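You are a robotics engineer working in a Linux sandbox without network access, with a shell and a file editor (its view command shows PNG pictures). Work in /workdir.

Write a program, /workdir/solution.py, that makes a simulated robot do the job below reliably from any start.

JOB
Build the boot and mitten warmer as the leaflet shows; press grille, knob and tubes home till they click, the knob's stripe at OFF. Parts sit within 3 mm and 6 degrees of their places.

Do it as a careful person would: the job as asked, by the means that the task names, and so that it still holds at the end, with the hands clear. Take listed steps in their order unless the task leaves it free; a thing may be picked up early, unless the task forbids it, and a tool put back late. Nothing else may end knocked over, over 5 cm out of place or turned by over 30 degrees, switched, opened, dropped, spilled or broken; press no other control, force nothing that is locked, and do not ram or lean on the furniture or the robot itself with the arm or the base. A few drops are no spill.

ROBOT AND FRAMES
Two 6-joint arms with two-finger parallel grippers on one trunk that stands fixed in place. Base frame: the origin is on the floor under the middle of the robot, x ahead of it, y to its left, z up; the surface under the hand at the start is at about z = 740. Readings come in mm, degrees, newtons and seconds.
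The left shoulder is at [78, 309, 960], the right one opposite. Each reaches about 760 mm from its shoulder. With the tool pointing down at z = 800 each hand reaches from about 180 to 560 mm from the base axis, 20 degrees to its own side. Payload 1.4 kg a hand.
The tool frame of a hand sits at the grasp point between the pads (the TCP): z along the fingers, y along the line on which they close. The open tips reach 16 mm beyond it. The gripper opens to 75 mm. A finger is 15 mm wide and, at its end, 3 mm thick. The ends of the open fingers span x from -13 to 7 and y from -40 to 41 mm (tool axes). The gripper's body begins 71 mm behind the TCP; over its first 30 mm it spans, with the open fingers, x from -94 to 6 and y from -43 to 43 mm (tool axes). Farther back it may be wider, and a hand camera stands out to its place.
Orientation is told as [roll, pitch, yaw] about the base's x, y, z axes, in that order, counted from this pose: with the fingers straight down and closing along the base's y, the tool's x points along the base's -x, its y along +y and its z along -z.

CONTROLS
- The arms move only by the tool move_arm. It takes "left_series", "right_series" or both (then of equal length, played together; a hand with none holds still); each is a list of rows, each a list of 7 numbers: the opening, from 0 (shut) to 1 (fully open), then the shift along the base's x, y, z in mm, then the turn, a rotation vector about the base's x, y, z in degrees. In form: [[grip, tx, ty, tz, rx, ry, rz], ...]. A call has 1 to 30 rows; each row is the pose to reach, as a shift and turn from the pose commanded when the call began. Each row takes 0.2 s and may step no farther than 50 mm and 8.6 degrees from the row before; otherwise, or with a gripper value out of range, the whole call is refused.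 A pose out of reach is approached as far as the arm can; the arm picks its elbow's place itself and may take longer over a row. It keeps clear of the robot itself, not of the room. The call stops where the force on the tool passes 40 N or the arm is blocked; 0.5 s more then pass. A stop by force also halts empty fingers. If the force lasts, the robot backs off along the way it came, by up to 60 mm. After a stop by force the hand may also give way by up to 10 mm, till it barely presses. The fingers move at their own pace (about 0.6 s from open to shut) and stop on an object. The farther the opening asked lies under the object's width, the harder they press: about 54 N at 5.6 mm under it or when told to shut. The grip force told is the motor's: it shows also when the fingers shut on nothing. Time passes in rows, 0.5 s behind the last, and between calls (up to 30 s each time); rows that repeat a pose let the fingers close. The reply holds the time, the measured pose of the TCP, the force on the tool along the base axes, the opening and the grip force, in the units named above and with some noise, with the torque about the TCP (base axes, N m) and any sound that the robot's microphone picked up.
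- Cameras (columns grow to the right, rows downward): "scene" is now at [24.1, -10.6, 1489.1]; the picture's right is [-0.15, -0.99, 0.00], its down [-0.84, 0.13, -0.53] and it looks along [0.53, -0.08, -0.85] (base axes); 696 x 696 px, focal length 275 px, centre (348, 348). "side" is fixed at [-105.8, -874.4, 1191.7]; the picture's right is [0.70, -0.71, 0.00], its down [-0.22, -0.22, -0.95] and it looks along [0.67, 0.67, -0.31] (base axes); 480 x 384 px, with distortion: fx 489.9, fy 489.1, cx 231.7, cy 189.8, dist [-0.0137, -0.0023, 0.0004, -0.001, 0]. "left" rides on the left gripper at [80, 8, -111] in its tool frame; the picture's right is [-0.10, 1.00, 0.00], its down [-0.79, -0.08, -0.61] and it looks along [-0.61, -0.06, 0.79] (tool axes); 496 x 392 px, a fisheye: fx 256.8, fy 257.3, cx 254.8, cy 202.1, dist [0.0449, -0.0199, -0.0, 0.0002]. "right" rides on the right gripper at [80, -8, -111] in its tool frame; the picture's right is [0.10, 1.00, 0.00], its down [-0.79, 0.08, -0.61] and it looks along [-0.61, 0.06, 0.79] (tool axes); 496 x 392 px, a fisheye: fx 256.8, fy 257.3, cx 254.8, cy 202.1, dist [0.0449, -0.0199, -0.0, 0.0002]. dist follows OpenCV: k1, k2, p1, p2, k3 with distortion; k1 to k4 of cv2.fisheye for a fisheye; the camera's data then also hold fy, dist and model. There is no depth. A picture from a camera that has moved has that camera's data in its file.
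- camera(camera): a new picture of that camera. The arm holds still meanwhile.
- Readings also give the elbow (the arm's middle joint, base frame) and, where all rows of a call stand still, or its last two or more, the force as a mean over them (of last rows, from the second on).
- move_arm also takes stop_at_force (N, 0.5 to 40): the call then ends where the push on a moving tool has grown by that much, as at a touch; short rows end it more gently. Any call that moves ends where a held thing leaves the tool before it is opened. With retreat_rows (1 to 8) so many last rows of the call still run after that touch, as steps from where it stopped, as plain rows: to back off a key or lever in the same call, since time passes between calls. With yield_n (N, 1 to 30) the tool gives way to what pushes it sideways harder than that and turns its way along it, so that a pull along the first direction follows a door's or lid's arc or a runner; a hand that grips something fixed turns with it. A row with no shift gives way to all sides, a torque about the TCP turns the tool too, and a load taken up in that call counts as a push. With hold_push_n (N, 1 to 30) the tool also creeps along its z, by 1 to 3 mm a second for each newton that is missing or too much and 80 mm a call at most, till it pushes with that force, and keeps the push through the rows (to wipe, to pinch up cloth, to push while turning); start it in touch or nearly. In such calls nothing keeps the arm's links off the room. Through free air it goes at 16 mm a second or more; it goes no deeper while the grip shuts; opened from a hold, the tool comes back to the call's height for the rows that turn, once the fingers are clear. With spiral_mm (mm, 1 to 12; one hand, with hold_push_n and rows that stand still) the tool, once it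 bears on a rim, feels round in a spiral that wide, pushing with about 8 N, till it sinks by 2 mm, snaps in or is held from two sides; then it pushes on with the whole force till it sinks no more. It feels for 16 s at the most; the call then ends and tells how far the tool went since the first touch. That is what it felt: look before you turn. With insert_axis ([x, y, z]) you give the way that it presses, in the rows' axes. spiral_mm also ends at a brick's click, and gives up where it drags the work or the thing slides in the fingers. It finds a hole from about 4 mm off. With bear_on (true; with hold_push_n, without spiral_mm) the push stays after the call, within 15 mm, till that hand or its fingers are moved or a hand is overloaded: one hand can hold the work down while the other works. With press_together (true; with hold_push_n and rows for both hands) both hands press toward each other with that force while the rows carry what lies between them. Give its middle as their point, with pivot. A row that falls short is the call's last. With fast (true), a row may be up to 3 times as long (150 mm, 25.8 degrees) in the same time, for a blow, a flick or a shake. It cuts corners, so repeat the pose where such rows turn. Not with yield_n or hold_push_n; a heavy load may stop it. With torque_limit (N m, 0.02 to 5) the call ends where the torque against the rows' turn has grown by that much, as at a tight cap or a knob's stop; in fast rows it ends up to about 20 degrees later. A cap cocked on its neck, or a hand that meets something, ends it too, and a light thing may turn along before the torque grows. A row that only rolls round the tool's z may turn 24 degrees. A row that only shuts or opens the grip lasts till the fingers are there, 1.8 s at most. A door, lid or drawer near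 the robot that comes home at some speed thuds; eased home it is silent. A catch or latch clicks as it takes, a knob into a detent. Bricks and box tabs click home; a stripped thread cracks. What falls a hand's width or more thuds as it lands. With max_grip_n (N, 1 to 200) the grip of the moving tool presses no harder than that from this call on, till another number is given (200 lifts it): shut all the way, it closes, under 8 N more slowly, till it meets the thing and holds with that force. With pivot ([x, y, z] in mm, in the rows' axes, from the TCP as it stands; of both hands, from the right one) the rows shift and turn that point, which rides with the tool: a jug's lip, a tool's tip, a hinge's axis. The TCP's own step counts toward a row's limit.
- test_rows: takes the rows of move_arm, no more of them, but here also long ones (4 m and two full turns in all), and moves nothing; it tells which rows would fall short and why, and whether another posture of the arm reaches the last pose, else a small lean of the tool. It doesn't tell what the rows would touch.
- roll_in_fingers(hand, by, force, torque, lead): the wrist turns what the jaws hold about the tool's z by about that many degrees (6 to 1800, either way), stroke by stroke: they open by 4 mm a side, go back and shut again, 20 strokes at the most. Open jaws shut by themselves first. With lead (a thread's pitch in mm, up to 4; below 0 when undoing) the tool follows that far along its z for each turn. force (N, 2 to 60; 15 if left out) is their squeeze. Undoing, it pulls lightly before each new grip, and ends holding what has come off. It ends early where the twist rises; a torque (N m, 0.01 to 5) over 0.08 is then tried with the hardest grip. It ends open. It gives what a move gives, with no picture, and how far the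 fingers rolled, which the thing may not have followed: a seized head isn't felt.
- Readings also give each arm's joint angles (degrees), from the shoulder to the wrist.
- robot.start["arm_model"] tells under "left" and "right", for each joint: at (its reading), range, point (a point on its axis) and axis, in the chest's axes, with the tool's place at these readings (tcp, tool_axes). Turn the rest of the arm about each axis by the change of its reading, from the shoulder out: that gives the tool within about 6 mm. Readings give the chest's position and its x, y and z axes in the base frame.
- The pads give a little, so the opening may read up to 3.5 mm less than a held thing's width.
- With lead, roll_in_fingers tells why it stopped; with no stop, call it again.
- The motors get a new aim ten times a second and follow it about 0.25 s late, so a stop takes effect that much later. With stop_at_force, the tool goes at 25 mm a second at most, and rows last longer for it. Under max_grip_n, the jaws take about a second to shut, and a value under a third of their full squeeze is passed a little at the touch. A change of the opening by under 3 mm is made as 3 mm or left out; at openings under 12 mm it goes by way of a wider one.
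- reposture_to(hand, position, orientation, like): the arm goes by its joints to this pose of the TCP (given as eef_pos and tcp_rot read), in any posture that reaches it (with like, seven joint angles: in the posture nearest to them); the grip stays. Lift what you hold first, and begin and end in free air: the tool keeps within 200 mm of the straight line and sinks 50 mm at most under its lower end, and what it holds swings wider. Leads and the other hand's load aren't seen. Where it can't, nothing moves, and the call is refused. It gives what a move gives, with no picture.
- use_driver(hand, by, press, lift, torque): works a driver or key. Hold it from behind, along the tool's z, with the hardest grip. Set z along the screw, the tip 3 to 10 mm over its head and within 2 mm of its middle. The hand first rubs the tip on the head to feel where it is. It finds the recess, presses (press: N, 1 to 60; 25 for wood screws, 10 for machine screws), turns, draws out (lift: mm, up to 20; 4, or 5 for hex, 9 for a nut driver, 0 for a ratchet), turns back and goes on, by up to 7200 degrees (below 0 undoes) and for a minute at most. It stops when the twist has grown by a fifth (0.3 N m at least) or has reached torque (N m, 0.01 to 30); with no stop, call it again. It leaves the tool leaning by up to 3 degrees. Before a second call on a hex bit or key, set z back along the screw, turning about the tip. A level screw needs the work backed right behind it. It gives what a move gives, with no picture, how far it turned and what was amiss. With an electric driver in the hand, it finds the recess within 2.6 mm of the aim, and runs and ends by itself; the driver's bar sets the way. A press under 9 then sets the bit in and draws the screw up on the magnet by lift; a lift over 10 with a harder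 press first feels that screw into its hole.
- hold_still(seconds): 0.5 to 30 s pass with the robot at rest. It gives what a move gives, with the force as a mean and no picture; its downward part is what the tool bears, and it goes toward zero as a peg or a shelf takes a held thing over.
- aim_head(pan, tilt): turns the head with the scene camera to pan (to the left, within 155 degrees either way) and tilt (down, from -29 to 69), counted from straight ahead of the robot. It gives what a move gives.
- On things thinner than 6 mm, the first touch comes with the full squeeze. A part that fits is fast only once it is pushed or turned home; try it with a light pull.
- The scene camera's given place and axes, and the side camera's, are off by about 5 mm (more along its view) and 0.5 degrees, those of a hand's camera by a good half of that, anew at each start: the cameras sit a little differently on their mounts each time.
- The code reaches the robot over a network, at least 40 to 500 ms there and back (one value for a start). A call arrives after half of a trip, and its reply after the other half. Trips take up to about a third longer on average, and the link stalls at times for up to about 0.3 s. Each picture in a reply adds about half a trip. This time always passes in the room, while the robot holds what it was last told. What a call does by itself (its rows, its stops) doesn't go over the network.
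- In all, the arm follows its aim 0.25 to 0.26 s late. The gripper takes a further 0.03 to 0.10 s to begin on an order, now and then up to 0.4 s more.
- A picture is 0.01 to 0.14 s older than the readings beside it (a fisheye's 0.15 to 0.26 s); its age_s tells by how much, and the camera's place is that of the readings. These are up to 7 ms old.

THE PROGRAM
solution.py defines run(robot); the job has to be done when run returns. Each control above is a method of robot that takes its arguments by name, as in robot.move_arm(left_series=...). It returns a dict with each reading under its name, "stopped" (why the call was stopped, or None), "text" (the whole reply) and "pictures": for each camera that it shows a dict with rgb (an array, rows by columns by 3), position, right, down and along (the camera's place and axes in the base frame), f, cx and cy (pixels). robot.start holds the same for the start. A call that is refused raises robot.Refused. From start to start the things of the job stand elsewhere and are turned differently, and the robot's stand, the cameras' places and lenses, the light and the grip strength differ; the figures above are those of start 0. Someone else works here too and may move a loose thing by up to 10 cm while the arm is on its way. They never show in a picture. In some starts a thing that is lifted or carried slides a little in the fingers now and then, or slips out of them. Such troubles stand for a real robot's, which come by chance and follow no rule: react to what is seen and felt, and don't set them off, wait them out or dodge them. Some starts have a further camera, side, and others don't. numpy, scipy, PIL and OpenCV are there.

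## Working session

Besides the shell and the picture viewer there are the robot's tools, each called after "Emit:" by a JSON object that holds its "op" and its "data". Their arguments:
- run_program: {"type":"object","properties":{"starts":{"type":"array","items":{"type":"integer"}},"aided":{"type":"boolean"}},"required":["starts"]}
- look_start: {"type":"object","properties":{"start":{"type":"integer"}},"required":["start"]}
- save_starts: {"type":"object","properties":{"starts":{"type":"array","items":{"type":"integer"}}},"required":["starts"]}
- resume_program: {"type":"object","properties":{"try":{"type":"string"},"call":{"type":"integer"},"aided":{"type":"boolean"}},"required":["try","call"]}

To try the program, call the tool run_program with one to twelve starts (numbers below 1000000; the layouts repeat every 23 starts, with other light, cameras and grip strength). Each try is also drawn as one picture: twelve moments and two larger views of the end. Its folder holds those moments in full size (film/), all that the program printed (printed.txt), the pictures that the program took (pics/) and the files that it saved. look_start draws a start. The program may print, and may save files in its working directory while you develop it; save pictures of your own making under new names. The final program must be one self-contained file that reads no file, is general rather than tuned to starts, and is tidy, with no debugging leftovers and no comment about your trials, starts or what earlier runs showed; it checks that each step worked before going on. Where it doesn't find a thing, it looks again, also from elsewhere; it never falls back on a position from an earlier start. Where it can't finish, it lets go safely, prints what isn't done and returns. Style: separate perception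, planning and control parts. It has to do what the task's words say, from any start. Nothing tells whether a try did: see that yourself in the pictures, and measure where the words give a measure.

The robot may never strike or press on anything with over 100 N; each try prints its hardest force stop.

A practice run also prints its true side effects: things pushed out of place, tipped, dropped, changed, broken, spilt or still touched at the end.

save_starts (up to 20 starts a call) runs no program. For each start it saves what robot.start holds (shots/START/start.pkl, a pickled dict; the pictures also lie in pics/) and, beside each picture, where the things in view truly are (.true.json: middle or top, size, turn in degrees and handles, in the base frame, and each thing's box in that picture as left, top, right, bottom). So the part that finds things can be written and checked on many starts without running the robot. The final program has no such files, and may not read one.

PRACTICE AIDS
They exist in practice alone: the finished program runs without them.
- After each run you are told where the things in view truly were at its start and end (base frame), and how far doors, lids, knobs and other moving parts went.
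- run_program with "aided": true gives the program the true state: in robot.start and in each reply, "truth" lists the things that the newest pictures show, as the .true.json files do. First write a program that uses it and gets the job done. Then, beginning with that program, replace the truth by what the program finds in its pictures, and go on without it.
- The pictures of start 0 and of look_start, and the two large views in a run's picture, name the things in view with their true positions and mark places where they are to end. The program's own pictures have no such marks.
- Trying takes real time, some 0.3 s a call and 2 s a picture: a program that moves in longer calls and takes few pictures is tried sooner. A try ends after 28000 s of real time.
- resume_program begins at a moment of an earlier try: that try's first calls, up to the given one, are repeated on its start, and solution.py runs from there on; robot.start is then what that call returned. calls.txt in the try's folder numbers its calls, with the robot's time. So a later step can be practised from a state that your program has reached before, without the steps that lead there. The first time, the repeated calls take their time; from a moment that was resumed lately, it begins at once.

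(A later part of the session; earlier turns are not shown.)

Emit:
{"op": "run_program", "data": {"starts": [905,906,907,908,909,910,911,912,913,914,915,916]}}

```text
start 905: the program ran to its end; ended at 882 s after 442 calls; force stops 0; side effects: none; picture: runs/055_start905/film.png
truly, at the start (base frame, mm): blower base middle [452.0, 88.0, 773.0], turned -90.0 degrees; fan impeller middle [608.0, 94.0, 753.0], turned -100.0 degrees; charcoal cartridge middle [432.0, -323.0, 760.0], turned 108.0 degrees; charcoal cartridge middle [422.0, -239.0, 760.0], turned 42.0 degrees; boot nozzle middle [313.0, -284.0, 774.0], turned 102.0 degrees; mitten nozzle middle [596.0, 21.0, 779.0], turned 140.0 degrees; mitten nozzle middle [308.0, -62.0, 779.0], turned -169.0 degrees; boot nozzle middle [378.0, -105.0, 774.0], turned 102.0 degrees; long air tube middle [591.0, 527.0, 768.0], turned 99.0 degrees; short air tube middle [387.0, 408.0, 756.0], turned -54.0 degrees; short air tube middle [429.0, 347.0, 756.0], turned -21.0 degrees; long air tube middle [615.0, 470.0, 764.0], turned 102.0 degrees; fan grille middle [303.0, 410.0, 750.0], turned -157.0 degrees; timer knob middle [334.0, 8.0, 749.0], turned -79.0 degrees; nozzle rack middle [500.0, -220.0, 749.0], turned -90.0 degrees; tube board middle [544.0, 455.0, 753.0], turned -102.0 degrees
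truly, at the end (base frame, mm): blower base middle [452.0, 88.0, 773.0], turned -90.0 degrees; fan impeller middle [418.0, 183.0, 788.0], turned -39.0 degrees; charcoal cartridge middle [419.0, 108.0, 795.0], turned -170.0 degrees; charcoal cartridge middle [419.0, 52.0, 795.0], turned -139.0 degrees; boot nozzle middle [491.0, -22.0, 927.0], turned 94.0 degrees; mitten nozzle middle [490.0, 51.0, 886.0], turned 166.0 degrees; mitten nozzle middle [490.0, 125.0, 886.0], turned 168.0 degrees; boot nozzle middle [490.0, 199.0, 927.0], turned -139.0 degrees; long air tube middle [491.0, -23.0, 843.0], turned 113.0 degrees; short air tube middle [490.0, 51.0, 820.0], turned 134.0 degrees; short air tube middle [490.0, 125.0, 820.0], turned -15.0 degrees; long air tube middle [490.0, 199.0, 843.0], turned -16.0 degrees; fan grille middle [418.0, 183.0, 799.0], turned -22.0 degrees; timer knob middle [419.0, -17.0, 805.0], turned -90.0 degrees; tube board middle [544.0, 455.0, 753.0], turned -102.0 degrees
The warmer is built.

start 906: the program ran to its end; ended at 951 s after 495 calls; force stops 0; side effects: none; picture: runs/055_start906/film.png
truly, at the start (base frame, mm): blower base middle [547.0, -76.0, 773.0], turned -93.0 degrees; fan impeller middle [408.0, -107.0, 753.0], turned -18.0 degrees; charcoal cartridge middle [722.0, -227.0, 760.0], turned -108.0 degrees; charcoal cartridge middle [450.0, -487.0, 760.0], turned -6.0 degrees; boot nozzle middle [474.0, -382.0, 774.0], turned -150.0 degrees; mitten nozzle middle [453.0, -292.0, 779.0], turned 48.0 degrees; mitten nozzle middle [386.0, -396.0, 779.0], turned -75.0 degrees; boot nozzle middle [794.0, -370.0, 774.0], turned 26.0 degrees; long air tube middle [495.0, 311.0, 756.0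], turned 23.0 degrees; short air tube middle [538.0, 194.0, 763.0], turned -74.0 degrees; short air tube middle [513.0, 132.0, 756.0], turned 54.0 degrees; long air tube middle [617.0, 302.0, 768.0], turned 63.0 degrees; fan grille middle [411.0, 195.0, 750.0], turned -44.0 degrees; timer knob middle [460.0, -540.0, 749.0], turned 45.0 degrees; tube board middle [600.0, 245.0, 753.0], turned -94.0 degrees
truly, at the end (base frame, mm): blower base middle [547.0, -76.0, 773.0], turned -93.0 degrees; fan impeller middle [518.0, 21.0, 788.0], turned -52.0 degrees; charcoal cartridge middle [514.0, -53.0, 795.0], turned -149.0 degrees; charcoal cartridge middle [511.0, -110.0, 795.0], turned -107.0 degrees; boot nozzle middle [579.0, -189.0, 927.0], turned -160.0 degrees; mitten nozzle middle [587.0, -41.0, 886.0], turned 37.0 degrees; mitten nozzle middle [583.0, -115.0, 886.0], turned -48.0 degrees; boot nozzle middle [591.0, 33.0, 927.0], turned 9.0 degrees; long air tube middle [591.0, 33.0, 843.0], turned -134.0 degrees; short air tube middle [587.0, -41.0, 820.0], turned -171.0 degrees; short air tube middle [583.0, -115.0, 820.0], turned 177.0 degrees; long air tube middle [579.0, -189.0, 843.0], turned -154.0 degrees; fan grille middle [518.0, 21.0, 799.0], turned -91.0 degrees; timer knob middle [508.0, -179.0, 805.0], turned -92.0 degrees
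Setback: the grille is not as expected.
The warmer is built.

start 907: the program ran to its end; ended at 913 s after 431 calls; force stops 0; side effects: none; picture: runs/055_start907/film.png
truly, at the start (base frame, mm): blower base middle [492.0, 24.0, 773.0], turned -95.0 degrees; fan impeller middle [306.0, 185.0, 753.0], turned -75.0 degrees; charcoal cartridge middle [278.0, -106.0, 760.0], turned 21.0 degrees; charcoal cartridge middle [651.0, -178.0, 760.0], turned 119.0 degrees; boot nozzle middle [411.0, -456.0, 774.0], turned 74.0 degrees; mitten nozzle middle [403.0, -206.0, 779.0], turned 88.0 degrees; mitten nozzle middle [318.0, -34.0, 779.0], turned -140.0 degrees; boot nozzle middle [391.0, -380.0, 774.0], turned -125.0 degrees; long air tube middle [419.0, 558.0, 756.0], turned -144.0 degrees; short air tube middle [558.0, 347.0, 756.0], turned 99.0 degrees; short air tube middle [422.0, 282.0, 764.0], turned -62.0 degrees; long air tube middle [410.0, 384.0, 764.0], turned -107.0 degrees; fan grille middle [380.0, 457.0, 750.0], turned 70.0 degrees; timer knob middle [337.0, -266.0, 749.0], turned 98.0 degrees; tube board middle [474.0, 369.0, 753.0], turned -86.0 degrees; nozzle rack middle [500.0, -320.0, 749.0], turned -90.0 degrees
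truly, at the end (base frame, mm): blower base middle [492.0, 24.0, 773.0], turned -95.0 degrees; fan impeller middle [466.0, 121.0, 788.0], turned 99.0 degrees; charcoal cartridge middle [455.0, -10.0, 795.0], turned 1.0 degrees; charcoal cartridge middle [460.0, 47.0, 795.0], turned 105.0 degrees; boot nozzle middle [539.0, 131.0, 927.0], turned -158.0 degrees; mitten nozzle middle [527.0, -16.0, 886.0], turned 74.0 degrees; mitten nozzle middle [533.0, 58.0, 886.0], turned -152.0 degrees; boot nozzle middle [521.0, -90.0, 927.0], turned -100.0 degrees; long air tube middle [521.0, -90.0, 843.0], turned 71.0 degrees; short air tube middle [527.0, -16.0, 820.0], turned 64.0 degrees; short air tube middle [533.0, 57.0, 820.0], turned 134.0 degrees; long air tube middle [539.0, 131.0, 843.0], turned -7.0 degrees; fan grille middle [466.0, 121.0, 799.0], turned 8.0 degrees; timer knob middle [449.0, -78.0, 805.0], turned -95.0 degrees; tube board middle [474.0, 369.0, 753.0], turned -86.0 degrees; nozzle rack middle [500.0, -320.0, 749.0], turned -90.0 degrees
Setback: the grille is not as expected.
The warmer is built.

start 908: the program ran to its end; ended at 1068 s after 546 calls; force stops 0; side effects: none; picture: runs/055_start908/film.png
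truly, at the start (base frame, mm): blower base middle [664.0, -9.0, 773.0], turned 107.0 degrees; fan impeller middle [426.0, 179.0, 753.0], turned 24.0 degrees; charcoal cartridge middle [384.0, 83.0, 760.0], turned 28.0 degrees; charcoal cartridge middle [476.0, -115.0, 760.0], turned -79.0 degrees; boot nozzle middle [462.0, -262.0, 774.0], turned -73.0 degrees; mitten nozzle middle [409.0, -325.0, 779.0], turned 85.0 degrees; mitten nozzle middle [436.0, -408.0, 779.0], turned -37.0 degrees; boot nozzle middle [707.0, -360.0, 774.0], turned -130.0 degrees; long air tube middle [654.0, 551.0, 756.0], turned -45.0 degrees; short air tube middle [549.0, 324.0, 756.0], turned 24.0 degrees; short air tube middle [509.0, 198.0, 756.0], turned 7.0 degrees; long air tube middle [571.0, 421.0, 756.0], turned -158.0 degrees; fan grille middle [449.0, 315.0, 750.0], turned 70.0 degrees; timer knob middle [526.0, -402.0, 749.0], turned 161.0 degrees; nozzle rack middle [600.0, -320.0, 749.0], turned -90.0 degrees
truly, at the end (base frame, mm): blower base middle [664.0, -10.0, 773.0], turned 107.0 degrees; fan impeller middle [724.0, -90.0, 788.0], turned 0.0 degrees; charcoal cartridge middle [686.0, 35.0, 795.0], turned -23.0 degrees; charcoal cartridge middle [702.0, -19.0, 795.0], turned -168.0 degrees; boot nozzle middle [660.0, -127.0, 927.0], turned -109.0 degrees; mitten nozzle middle [617.0, 15.0, 886.0], turned 49.0 degrees; mitten nozzle middle [638.0, -56.0, 886.0], turned -57.0 degrees; boot nozzle middle [594.0, 86.0, 927.0], turned -74.0 degrees; long air tube middle [660.0, -127.0, 843.0], turned 168.0 degrees; short air tube middle [638.0, -56.0, 820.0], turned 127.0 degrees; short air tube middle [616.0, 15.0, 820.0], turned 101.0 degrees; long air tube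 middle [595.0, 85.0, 843.0], turned 3.0 degrees; fan grille middle [724.0, -90.0, 799.0], turned -131.0 degrees; timer knob middle [665.0, 101.0, 805.0], turned 108.0 degrees
Setback: the short tube lies otherwise than planned.
The warmer is built.

start 909: the program ran to its end; ended at 1074 s after 504 calls; force stops 0; side effects: none; picture: runs/055_start909/film.png
truly, at the start (base frame, mm): blower base middle [574.0, -66.0, 773.0], turned -47.0 degrees; fan impeller middle [453.0, 174.0, 753.0], turned -171.0 degrees; charcoal cartridge middle [365.0, 35.0, 760.0], turned -74.0 degrees; charcoal cartridge middle [353.0, -459.0, 760.0], turned -45.0 degrees; boot nozzle middle [357.0, -347.0, 774.0], turned 122.0 degrees; mitten nozzle middle [596.0, -570.0, 779.0], turned 8.0 degrees; mitten nozzle middle [430.0, -309.0, 779.0], turned -44.0 degrees; boot nozzle middle [437.0, -398.0, 774.0], turned 63.0 degrees; long air tube middle [658.0, 535.0, 756.0], turned 66.0 degrees; short air tube middle [693.0, 219.0, 756.0], turned 157.0 degrees; short air tube middle [520.0, 218.0, 756.0], turned 2.0 degrees; long air tube middle [685.0, 306.0, 762.0], turned -111.0 degrees; fan grille middle [426.0, 262.0, 750.0], turned 108.0 degrees; timer knob middle [361.0, -554.0, 749.0], turned -68.0 degrees; nozzle rack middle [550.0, -370.0, 749.0], turned -90.0 degrees; tube board middle [592.0, 270.0, 753.0], turned -101.0 degrees
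truly, at the end (base frame, mm): blower base middle [574.0, -66.0, 773.0], turned -47.0 degrees; fan impeller middle [485.0, -20.0, 788.0], turned 21.0 degrees; charcoal cartridge middle [573.0, -116.0, 795.0], turned -142.0 degrees; charcoal cartridge middle [535.0, -74.0, 795.0], turned -138.0 degrees; boot nozzle middle [677.0, -123.0, 927.0], turned 67.0 degrees; mitten nozzle middle [627.0, -68.0, 886.0], turned 94.0 degrees; mitten nozzle middle [577.0, -14.0, 886.0], turned 88.0 degrees; boot nozzle middle [526.0, 41.0, 927.0], turned 142.0 degrees; long air tube middle [677.0, -122.0, 843.0], turned -114.0 degrees; short air tube middle [627.0, -68.0, 820.0], turned -157.0 degrees; short air tube middle [577.0, -13.0, 820.0], turned 104.0 degrees; long air tube middle [527.0, 41.0, 843.0], turned 0.0 degrees; fan grille middle [484.0, -20.0, 799.0], turned -75.0 degrees; timer knob middle [620.0, -167.0, 805.0], turned -48.0 degrees
Setback: the short tube cannot be placed as it is held.
The warmer is built.

start 910: the program ran to its end; ended at 851 s after 460 calls; force stops 0; side effects: none; picture: runs/055_start910/film.png
truly, at the start (base frame, mm): blower base middle [460.0, -50.0, 773.0], turned -90.0 degrees; fan impeller middle [397.0, 420.0, 753.0], turned 11.0 degrees; charcoal cartridge middle [347.0, -238.0, 760.0], turned 119.0 degrees; charcoal cartridge middle [321.0, -72.0, 760.0], turned 156.0 degrees; boot nozzle middle [580.0, -406.0, 774.0], turned 174.0 degrees; mitten nozzle middle [563.0, -482.0, 779.0], turned 136.0 degrees; mitten nozzle middle [357.0, -303.0, 779.0], turned 105.0 degrees; boot nozzle middle [520.0, -295.0, 774.0], turned 33.0 degrees; long air tube middle [582.0, 364.0, 756.0], turned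 -159.0 degrees; short air tube middle [592.0, 238.0, 756.0], turned 126.0 degrees; short air tube middle [576.0, 105.0, 756.0], turned -22.0 degrees; long air tube middle [512.0, 275.0, 768.0], turned 84.0 degrees; fan grille middle [411.0, 289.0, 750.0], turned 27.0 degrees; timer knob middle [336.0, -403.0, 749.0], turned -166.0 degrees; tube board middle [500.0, 270.0, 753.0], turned -90.0 degrees; nozzle rack middle [472.0, -409.0, 749.0], turned -88.0 degrees
truly, at the end (base frame, mm): blower base middle [460.0, -50.0, 773.0], turned -90.0 degrees; fan impeller middle [426.0, 45.0, 788.0], turned -50.0 degrees; charcoal cartridge middle [426.0, -86.0, 795.0], turned 0.0 degrees; charcoal cartridge middle [426.0, -30.0, 795.0], turned -46.0 degrees; boot nozzle middle [498.0, 62.0, 927.0], turned -111.0 degrees; mitten nozzle middle [498.0, -13.0, 886.0], turned -172.0 degrees; mitten nozzle middle [498.0, -87.0, 886.0], turned -173.0 degrees; boot nozzle middle [498.0, -161.0, 927.0], turned 85.0 degrees; long air tube middle [498.0, 61.0, 843.0], turned -23.0 degrees; short air tube middle [498.0, -87.0, 820.0], turned 115.0 degrees; short air tube middle [498.0, -13.0, 820.0], turned 10.0 degrees; long air tube middle [498.0, -161.0, 843.0], turned -164.0 degrees; fan grille middle [426.0, 45.0, 799.0], turned -108.0 degrees; timer knob middle [426.0, -155.0, 805.0], turned -90.0 degrees; nozzle rack middle [472.0, -409.0, 749.0], turned -88.0 degrees
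The warmer is built.

start 911: the program ran to its end; ended at 1070 s after 505 calls; force stops 0; side effects: none; picture: runs/055_start911/film.png
truly, at the start (base frame, mm): blower base middle [571.0, 48.0, 773.0], turned -90.0 degrees; fan impeller middle [438.0, 192.0, 753.0], turned -47.0 degrees; charcoal cartridge middle [411.0, -88.0, 760.0], turned 42.0 degrees; charcoal cartridge middle [502.0, -209.0, 760.0], turned 144.0 degrees; boot nozzle middle [630.0, -445.0, 774.0], turned 133.0 degrees; mitten nozzle middle [503.0, -412.0, 779.0], turned 150.0 degrees; mitten nozzle middle [704.0, -67.0, 779.0], turned -90.0 degrees; boot nozzle middle [471.0, -273.0, 774.0], turned -96.0 degrees; long air tube middle [690.0, 483.0, 765.0], turned -38.0 degrees; short air tube middle [473.0, 403.0, 756.0], turned -169.0 degrees; short air tube middle [503.0, 347.0, 756.0], turned 127.0 degrees; long air tube middle [495.0, 471.0, 756.0], turned 16.0 degrees; fan grille middle [393.0, 461.0, 750.0], turned 14.0 degrees; timer knob middle [677.0, -149.0, 749.0], turned -50.0 degrees; nozzle rack middle [600.0, -270.0, 749.0], turned -90.0 degrees
truly, at the end (base frame, mm): blower base middle [571.0, 48.0, 773.0], turned -90.0 degrees; fan impeller middle [537.0, 143.0, 788.0], turned -39.0 degrees; charcoal cartridge middle [538.0, 68.0, 795.0], turned 18.0 degrees; charcoal cartridge middle [537.0, 12.0, 795.0], turned -66.0 degrees; boot nozzle middle [610.0, 159.0, 927.0], turned -161.0 degrees; mitten nozzle middle [609.0, 11.0, 886.0], turned 165.0 degrees; mitten nozzle middle [609.0, 85.0, 886.0], turned -90.0 degrees; boot nozzle middle [609.0, -63.0, 927.0], turned -61.0 degrees; long air tube middle [609.0, -63.0, 843.0], turned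 153.0 degrees; short air tube middle [609.0, 11.0, 820.0], turned 112.0 degrees; short air tube middle [609.0, 85.0, 820.0], turned 85.0 degrees; long air tube middle [609.0, 159.0, 843.0], turned 15.0 degrees; fan grille middle [537.0, 143.0, 799.0], turned 128.0 degrees; timer knob middle [537.0, -57.0, 805.0], turned -90.0 degrees
Setback: the knob is not as expected.
The warmer is built.

start 912: the program ran to its end; ended at 1072 s after 521 calls; force stops 0; side effects: none; picture: runs/055_start912/film.png
truly, at the start (base frame, mm): blower base middle [486.0, 43.0, 773.0], turned 89.0 degrees; fan impeller middle [337.0, 252.0, 753.0], turned -7.0 degrees; charcoal cartridge middle [408.0, -442.0, 760.0], turned -139.0 degrees; charcoal cartridge middle [621.0, -144.0, 760.0], turned 8.0 degrees; boot nozzle middle [536.0, -454.0, 774.0], turned 37.0 degrees; mitten nozzle middle [355.0, 127.0, 779.0], turned 141.0 degrees; mitten nozzle middle [425.0, -169.0, 779.0], turned 37.0 degrees; boot nozzle middle [443.0, -271.0, 774.0], turned -134.0 degrees; long air tube middle [583.0, 518.0, 756.0], turned 58.0 degrees; short air tube middle [639.0, 303.0, 756.0], turned 167.0 degrees; short air tube middle [576.0, 252.0, 768.0], turned 156.0 degrees; long air tube middle [617.0, 426.0, 762.0], turned -147.0 degrees; fan grille middle [441.0, 470.0, 750.0], turned -150.0 degrees; timer knob middle [445.0, -369.0, 749.0], turned 36.0 degrees; nozzle rack middle [550.0, -270.0, 749.0], turned -90.0 degrees; tube board middle [550.0, 370.0, 753.0], turned -90.0 degrees
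truly, at the end (base frame, mm): blower base middle [486.0, 43.0, 773.0], turned 89.0 degrees; fan impeller middle [519.0, -52.0, 788.0], turned -61.0 degrees; charcoal cartridge middle [519.0, 23.0, 795.0], turned -118.0 degrees; charcoal cartridge middle [520.0, 79.0, 795.0], turned 68.0 degrees; boot nozzle middle [449.0, 154.0, 927.0], turned 67.0 degrees; mitten nozzle middle [449.0, 81.0, 886.0], turned -167.0 degrees; mitten nozzle middle [447.0, 6.0, 886.0], turned 98.0 degrees; boot nozzle middle [447.0, -67.0, 927.0], turned -56.0 degrees; long air tube middle [449.0, 155.0, 843.0], turned -16.0 degrees; short air tube middle [447.0, 7.0, 820.0], turned -158.0 degrees; short air tube middle [448.0, 81.0, 820.0], turned -26.0 degrees; long air tube middle [446.0, -67.0, 843.0], turned 155.0 degrees; fan grille middle [519.0, -52.0, 799.0], turned -136.0 degrees; timer knob middle [521.0, 148.0, 805.0], turned 89.0 degrees
Setback: the grille is not as expected.
The warmer is built.

start 913: the program ran to its end; ended at 1206 s after 553 calls; force stops 0; side effects: none; picture: runs/055_start913/film.png
truly, at the start (base frame, mm): blower base middle [565.0, -71.0, 773.0], turned 1.0 degrees; fan impeller middle [377.0, 75.0, 753.0], turned 103.0 degrees; charcoal cartridge middle [366.0, -75.0, 760.0], turned -96.0 degrees; charcoal cartridge middle [358.0, -353.0, 760.0], turned 130.0 degrees; boot nozzle middle [435.0, -433.0, 774.0], turned -151.0 degrees; mitten nozzle middle [569.0, -189.0, 779.0], turned -61.0 degrees; mitten nozzle middle [501.0, -212.0, 779.0], turned 30.0 degrees; boot nozzle middle [430.0, -257.0, 774.0], turned -119.0 degrees; long air tube middle [771.0, 236.0, 756.0], turned -58.0 degrees; short air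 tube middle [548.0, 219.0, 763.0], turned 147.0 degrees; short air tube middle [698.0, 57.0, 756.0], turned 147.0 degrees; long air tube middle [544.0, 269.0, 762.0], turned -104.0 degrees; fan grille middle [443.0, 364.0, 750.0], turned 98.0 degrees; timer knob middle [721.0, -369.0, 749.0], turned 64.0 degrees; nozzle rack middle [550.0, -370.0, 749.0], turned -90.0 degrees; tube board middle [630.0, 254.0, 753.0], turned -111.0 degrees
truly, at the end (base frame, mm): blower base middle [565.0, -71.0, 773.0], turned 1.0 degrees; fan impeller middle [470.0, -106.0, 788.0], turned -72.0 degrees; charcoal cartridge middle [544.0, -105.0, 795.0], turned -148.0 degrees; charcoal cartridge middle [601.0, -105.0, 795.0], turned 179.0 degrees; boot nozzle middle [675.0, -31.0, 927.0], turned -65.0 degrees; mitten nozzle middle [527.0, -33.0, 886.0], turned -143.0 degrees; mitten nozzle middle [601.0, -32.0, 886.0], turned 30.0 degrees; boot nozzle middle [453.0, -35.0, 927.0], turned -53.0 degrees; long air tube middle [675.0, -31.0, 843.0], turned -152.0 degrees; short air tube middle [527.0, -33.0, 820.0], turned 89.0 degrees; short air tube middle [601.0, -32.0, 820.0], turned -27.0 degrees; long air tube middle [453.0, -34.0, 843.0], turned -14.0 degrees; fan grille middle [470.0, -106.0, 799.0], turned 16.0 degrees; timer knob middle [670.0, -103.0, 805.0], turned 2.0 degrees
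Setback: the knob is not as expected.
The warmer is built.

start 914: the program ran to its end; ended at 1093 s after 487 calls; force stops 0; side effects: none; picture: runs/055_start914/film.png
truly, at the start (base frame, mm): blower base middle [557.0, 111.0, 773.0], turned -101.0 degrees; fan impeller middle [394.0, 283.0, 753.0], turned -105.0 degrees; charcoal cartridge middle [382.0, 70.0, 760.0], turned -137.0 degrees; charcoal cartridge middle [415.0, 187.0, 760.0], turned 165.0 degrees; boot nozzle middle [417.0, -262.0, 774.0], turned -165.0 degrees; mitten nozzle middle [369.0, -28.0, 779.0], turned -158.0 degrees; mitten nozzle middle [393.0, -188.0, 779.0], turned -98.0 degrees; boot nozzle middle [627.0, -255.0, 774.0], turned -27.0 degrees; long air tube middle [656.0, 506.0, 756.0], turned -51.0 degrees; short air tube middle [490.0, 393.0, 763.0], turned -116.0 degrees; short air tube middle [639.0, 336.0, 756.0], turned 69.0 degrees; long air tube middle [416.0, 429.0, 756.0], turned 110.0 degrees; fan grille middle [380.0, 492.0, 750.0], turned 127.0 degrees; timer knob middle [471.0, -352.0, 749.0], turned -69.0 degrees; nozzle rack middle [550.0, -220.0, 749.0], turned -90.0 degrees; tube board middle [550.0, 420.0, 753.0], turned -90.0 degrees
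truly, at the end (base frame, mm): blower base middle [557.0, 111.0, 773.0], turned -100.0 degrees; fan impeller middle [541.0, 211.0, 788.0], turned 85.0 degrees; charcoal cartridge middle [517.0, 82.0, 795.0], turned -117.0 degrees; charcoal cartridge middle [527.0, 137.0, 795.0], turned 10.0 degrees; boot nozzle middle [574.0, -5.0, 927.0], turned 147.0 degrees; mitten nozzle middle [601.0, 141.0, 886.0], turned -94.0 degrees; mitten nozzle middle [588.0, 68.0, 886.0], turned -27.0 degrees; boot nozzle middle [614.0, 214.0, 927.0], turned -53.0 degrees; long air tube middle [574.0, -5.0, 843.0], turned 64.0 degrees; short air tube middle [601.0, 141.0, 820.0], turned 16.0 degrees; short air tube middle [588.0, 68.0, 820.0], turned 117.0 degrees; long air tube middle [614.0, 213.0, 843.0], turned -109.0 degrees; fan grille middle [541.0, 211.0, 799.0], turned -71.0 degrees; timer knob middle [504.0, 14.0, 805.0], turned -99.0 degrees; tube board middle [550.0, 420.0, 753.0], turned -90.0 degrees
The warmer is built.

start 915: the program ran to its end; ended at 852 s after 455 calls; force stops 0; side effects: none; picture: runs/055_start915/film.png
truly, at the start (base frame, mm): blower base middle [486.0, 93.0, 773.0], turned 179.0 degrees; fan impeller middle [365.0, 224.0, 753.0], turned 74.0 degrees; charcoal cartridge middle [614.0, -51.0, 760.0], turned 95.0 degrees; charcoal cartridge middle [380.0, -150.0, 760.0], turned -108.0 degrees; boot nozzle middle [443.0, -244.0, 774.0], turned 133.0 degrees; mitten nozzle middle [590.0, -431.0, 779.0], turned 84.0 degrees; mitten nozzle middle [450.0, -383.0, 779.0], turned -165.0 degrees; boot nozzle middle [490.0, -91.0, 774.0], turned -29.0 degrees; long air tube middle [412.0, 521.0, 756.0], turned 84.0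 degrees; short air tube middle [496.0, 307.0, 756.0], turned 175.0 degrees; short air tube middle [510.0, 223.0, 756.0], turned -126.0 degrees; long air tube middle [468.0, 449.0, 763.0], turned -79.0 degrees; fan grille middle [331.0, 450.0, 750.0], turned -62.0 degrees; timer knob middle [396.0, -345.0, 749.0], turned 179.0 degrees; tube board middle [550.0, 370.0, 753.0], turned -90.0 degrees; nozzle rack middle [550.0, -270.0, 749.0], turned -90.0 degrees
truly, at the end (base frame, mm): blower base middle [486.0, 93.0, 773.0], turned 179.0 degrees; fan impeller middle [582.0, 125.0, 788.0], turned -10.0 degrees; charcoal cartridge middle [507.0, 127.0, 795.0], turned 125.0 degrees; charcoal cartridge middle [451.0, 128.0, 795.0], turned -133.0 degrees; boot nozzle middle [374.0, 57.0, 927.0], turned 130.0 degrees; mitten nozzle middle [523.0, 54.0, 886.0], turned -180.0 degrees; mitten nozzle middle [448.0, 56.0, 886.0], turned -143.0 degrees; boot nozzle middle [597.0, 53.0, 927.0], turned -66.0 degrees; long air tube middle [374.0, 57.0, 843.0], turned -9.0 degrees; short air tube middle [522.0, 54.0, 820.0], turned 42.0 degrees; short air tube middle [448.0, 56.0, 820.0], turned -1.0 degrees; long air tube middle [596.0, 53.0, 843.0], turned 7.0 degrees; fan grille middle [582.0, 125.0, 799.0], turned -147.0 degrees; timer knob middle [382.0, 129.0, 805.0], turned -180.0 degrees
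The warmer is built.

start 916: the program ran to its end; ended at 882 s after 444 calls; force stops 0; side effects: none; picture: runs/055_start916/film.png
truly, at the start (base frame, mm): blower base middle [456.0, -41.0, 773.0], turned -89.0 degrees; fan impeller middle [471.0, 180.0, 753.0], turned -6.0 degrees; charcoal cartridge middle [327.0, -325.0, 760.0], turned -111.0 degrees; charcoal cartridge middle [346.0, -212.0, 760.0], turned -110.0 degrees; boot nozzle middle [392.0, -296.0, 774.0], turned -91.0 degrees; mitten nozzle middle [294.0, -46.0, 779.0], turned -115.0 degrees; mitten nozzle middle [574.0, -182.0, 779.0], turned 71.0 degrees; boot nozzle middle [336.0, -577.0, 774.0], turned -171.0 degrees; long air tube middle [680.0, 497.0, 756.0], turned 52.0 degrees; short air tube middle [393.0, 246.0, 756.0], turned 152.0 degrees; short air tube middle [641.0, 217.0, 762.0], turned -105.0 degrees; long air tube middle [654.0, 284.0, 763.0], turned -81.0 degrees; fan grille middle [417.0, 390.0, 750.0], turned -87.0 degrees; timer knob middle [412.0, -361.0, 749.0], turned 106.0 degrees; tube board middle [579.0, 290.0, 753.0], turned -97.0 degrees
truly, at the end (base frame, mm): blower base middle [456.0, -41.0, 773.0], turned -89.0 degrees; fan impeller middle [420.0, 54.0, 788.0], turned -20.0 degrees; charcoal cartridge middle [422.0, -78.0, 795.0], turned -79.0 degrees; charcoal cartridge middle [422.0, -22.0, 795.0], turned -4.0 degrees; boot nozzle middle [495.0, -151.0, 927.0], turned -16.0 degrees; mitten nozzle middle [494.0, -77.0, 886.0], turned -99.0 degrees; mitten nozzle middle [494.0, -4.0, 886.0], turned 73.0 degrees; boot nozzle middle [492.0, 70.0, 927.0], turned -58.0 degrees; long air tube middle [492.0, 70.0, 843.0],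 turned 31.0 degrees; short air tube middle [494.0, -77.0, 820.0], turned 108.0 degrees; short air tube middle [493.0, -4.0, 820.0], turned -6.0 degrees; long air tube middle [495.0, -151.0, 843.0], turned -166.0 degrees; fan grille middle [420.0, 53.0, 799.0], turned -124.0 degrees; timer knob middle [423.0, -146.0, 805.0], turned -89.0 degrees; nozzle rack middle [500.0, -370.0, 749.0], turned -90.0 degrees
Setback: the grille is not as expected.
The warmer is built.
```

```bash
cd /workdir && cmp solution.py dev/solution_052.py && echo same && python3 -m py_compile solution.py && echo compiles && wc -l solution.py && grep -nE "open\(|truth|pickle|imwrite|imread|np\.load|np\.save" solution.py | head; sed -n 1,40p dev/endchk.py; ls
```

```text
same
compiles
3022 solution.py
import numpy as np,sys
# each line: start; base x y yaw; impeller; cart; cart; boot; mitten; mitten; boot; long; short; short; long; grille; knob x y z yaw
W=(-95,-34);S=(105,-34);C=[(-20,-34),(36,-34)];M=[(-37,38),(37,38)];O=[(-111,38),(111,38)]
want=[([W],788),(C,795),(C,795),(O,927),(M,886),(M,886),(O,927),(O,843),(M,820),(M,820),(O,843),([W],799),([S],805)]
for line in open(sys.argv[1]):
    if not line.strip(): continue
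    p=[[float(v) for v in s.split()] for s in line.split(';')]
    x,y,a=p[1];c,s=np.cos(np.radians(a)),np.sin(np.radians(a));e=[];ez=[]
    for q,(spots,z) in zip(p[2:],want):
        l=np.array([c*(q[0]-x)+s*(q[1]-y),-s*(q[0]-x)+c*(q[1]-y)])
        e.append(min(np.linalg.norm(l-k) for k in spots));ez.append(q[2]-z)
    print(int(p[0][0]),'max xy %.1f'%max(e),'max z %.0f'%max(np.abs(ez)),'knob %.0f'%((p[-1][3]-a+180)%360-180),len(p)-2)
__pycache__
build.py
cal.pkl
cal2.pkl
cases
dev
montage.py
old
pics
runs
shots
solution.py
src
start0
t1.py
t10.py
t11.py
t12.py
t2.py
t3.py
t4.py
t5.py
t6.py
t7.py
t8.py
t9.py
view
```

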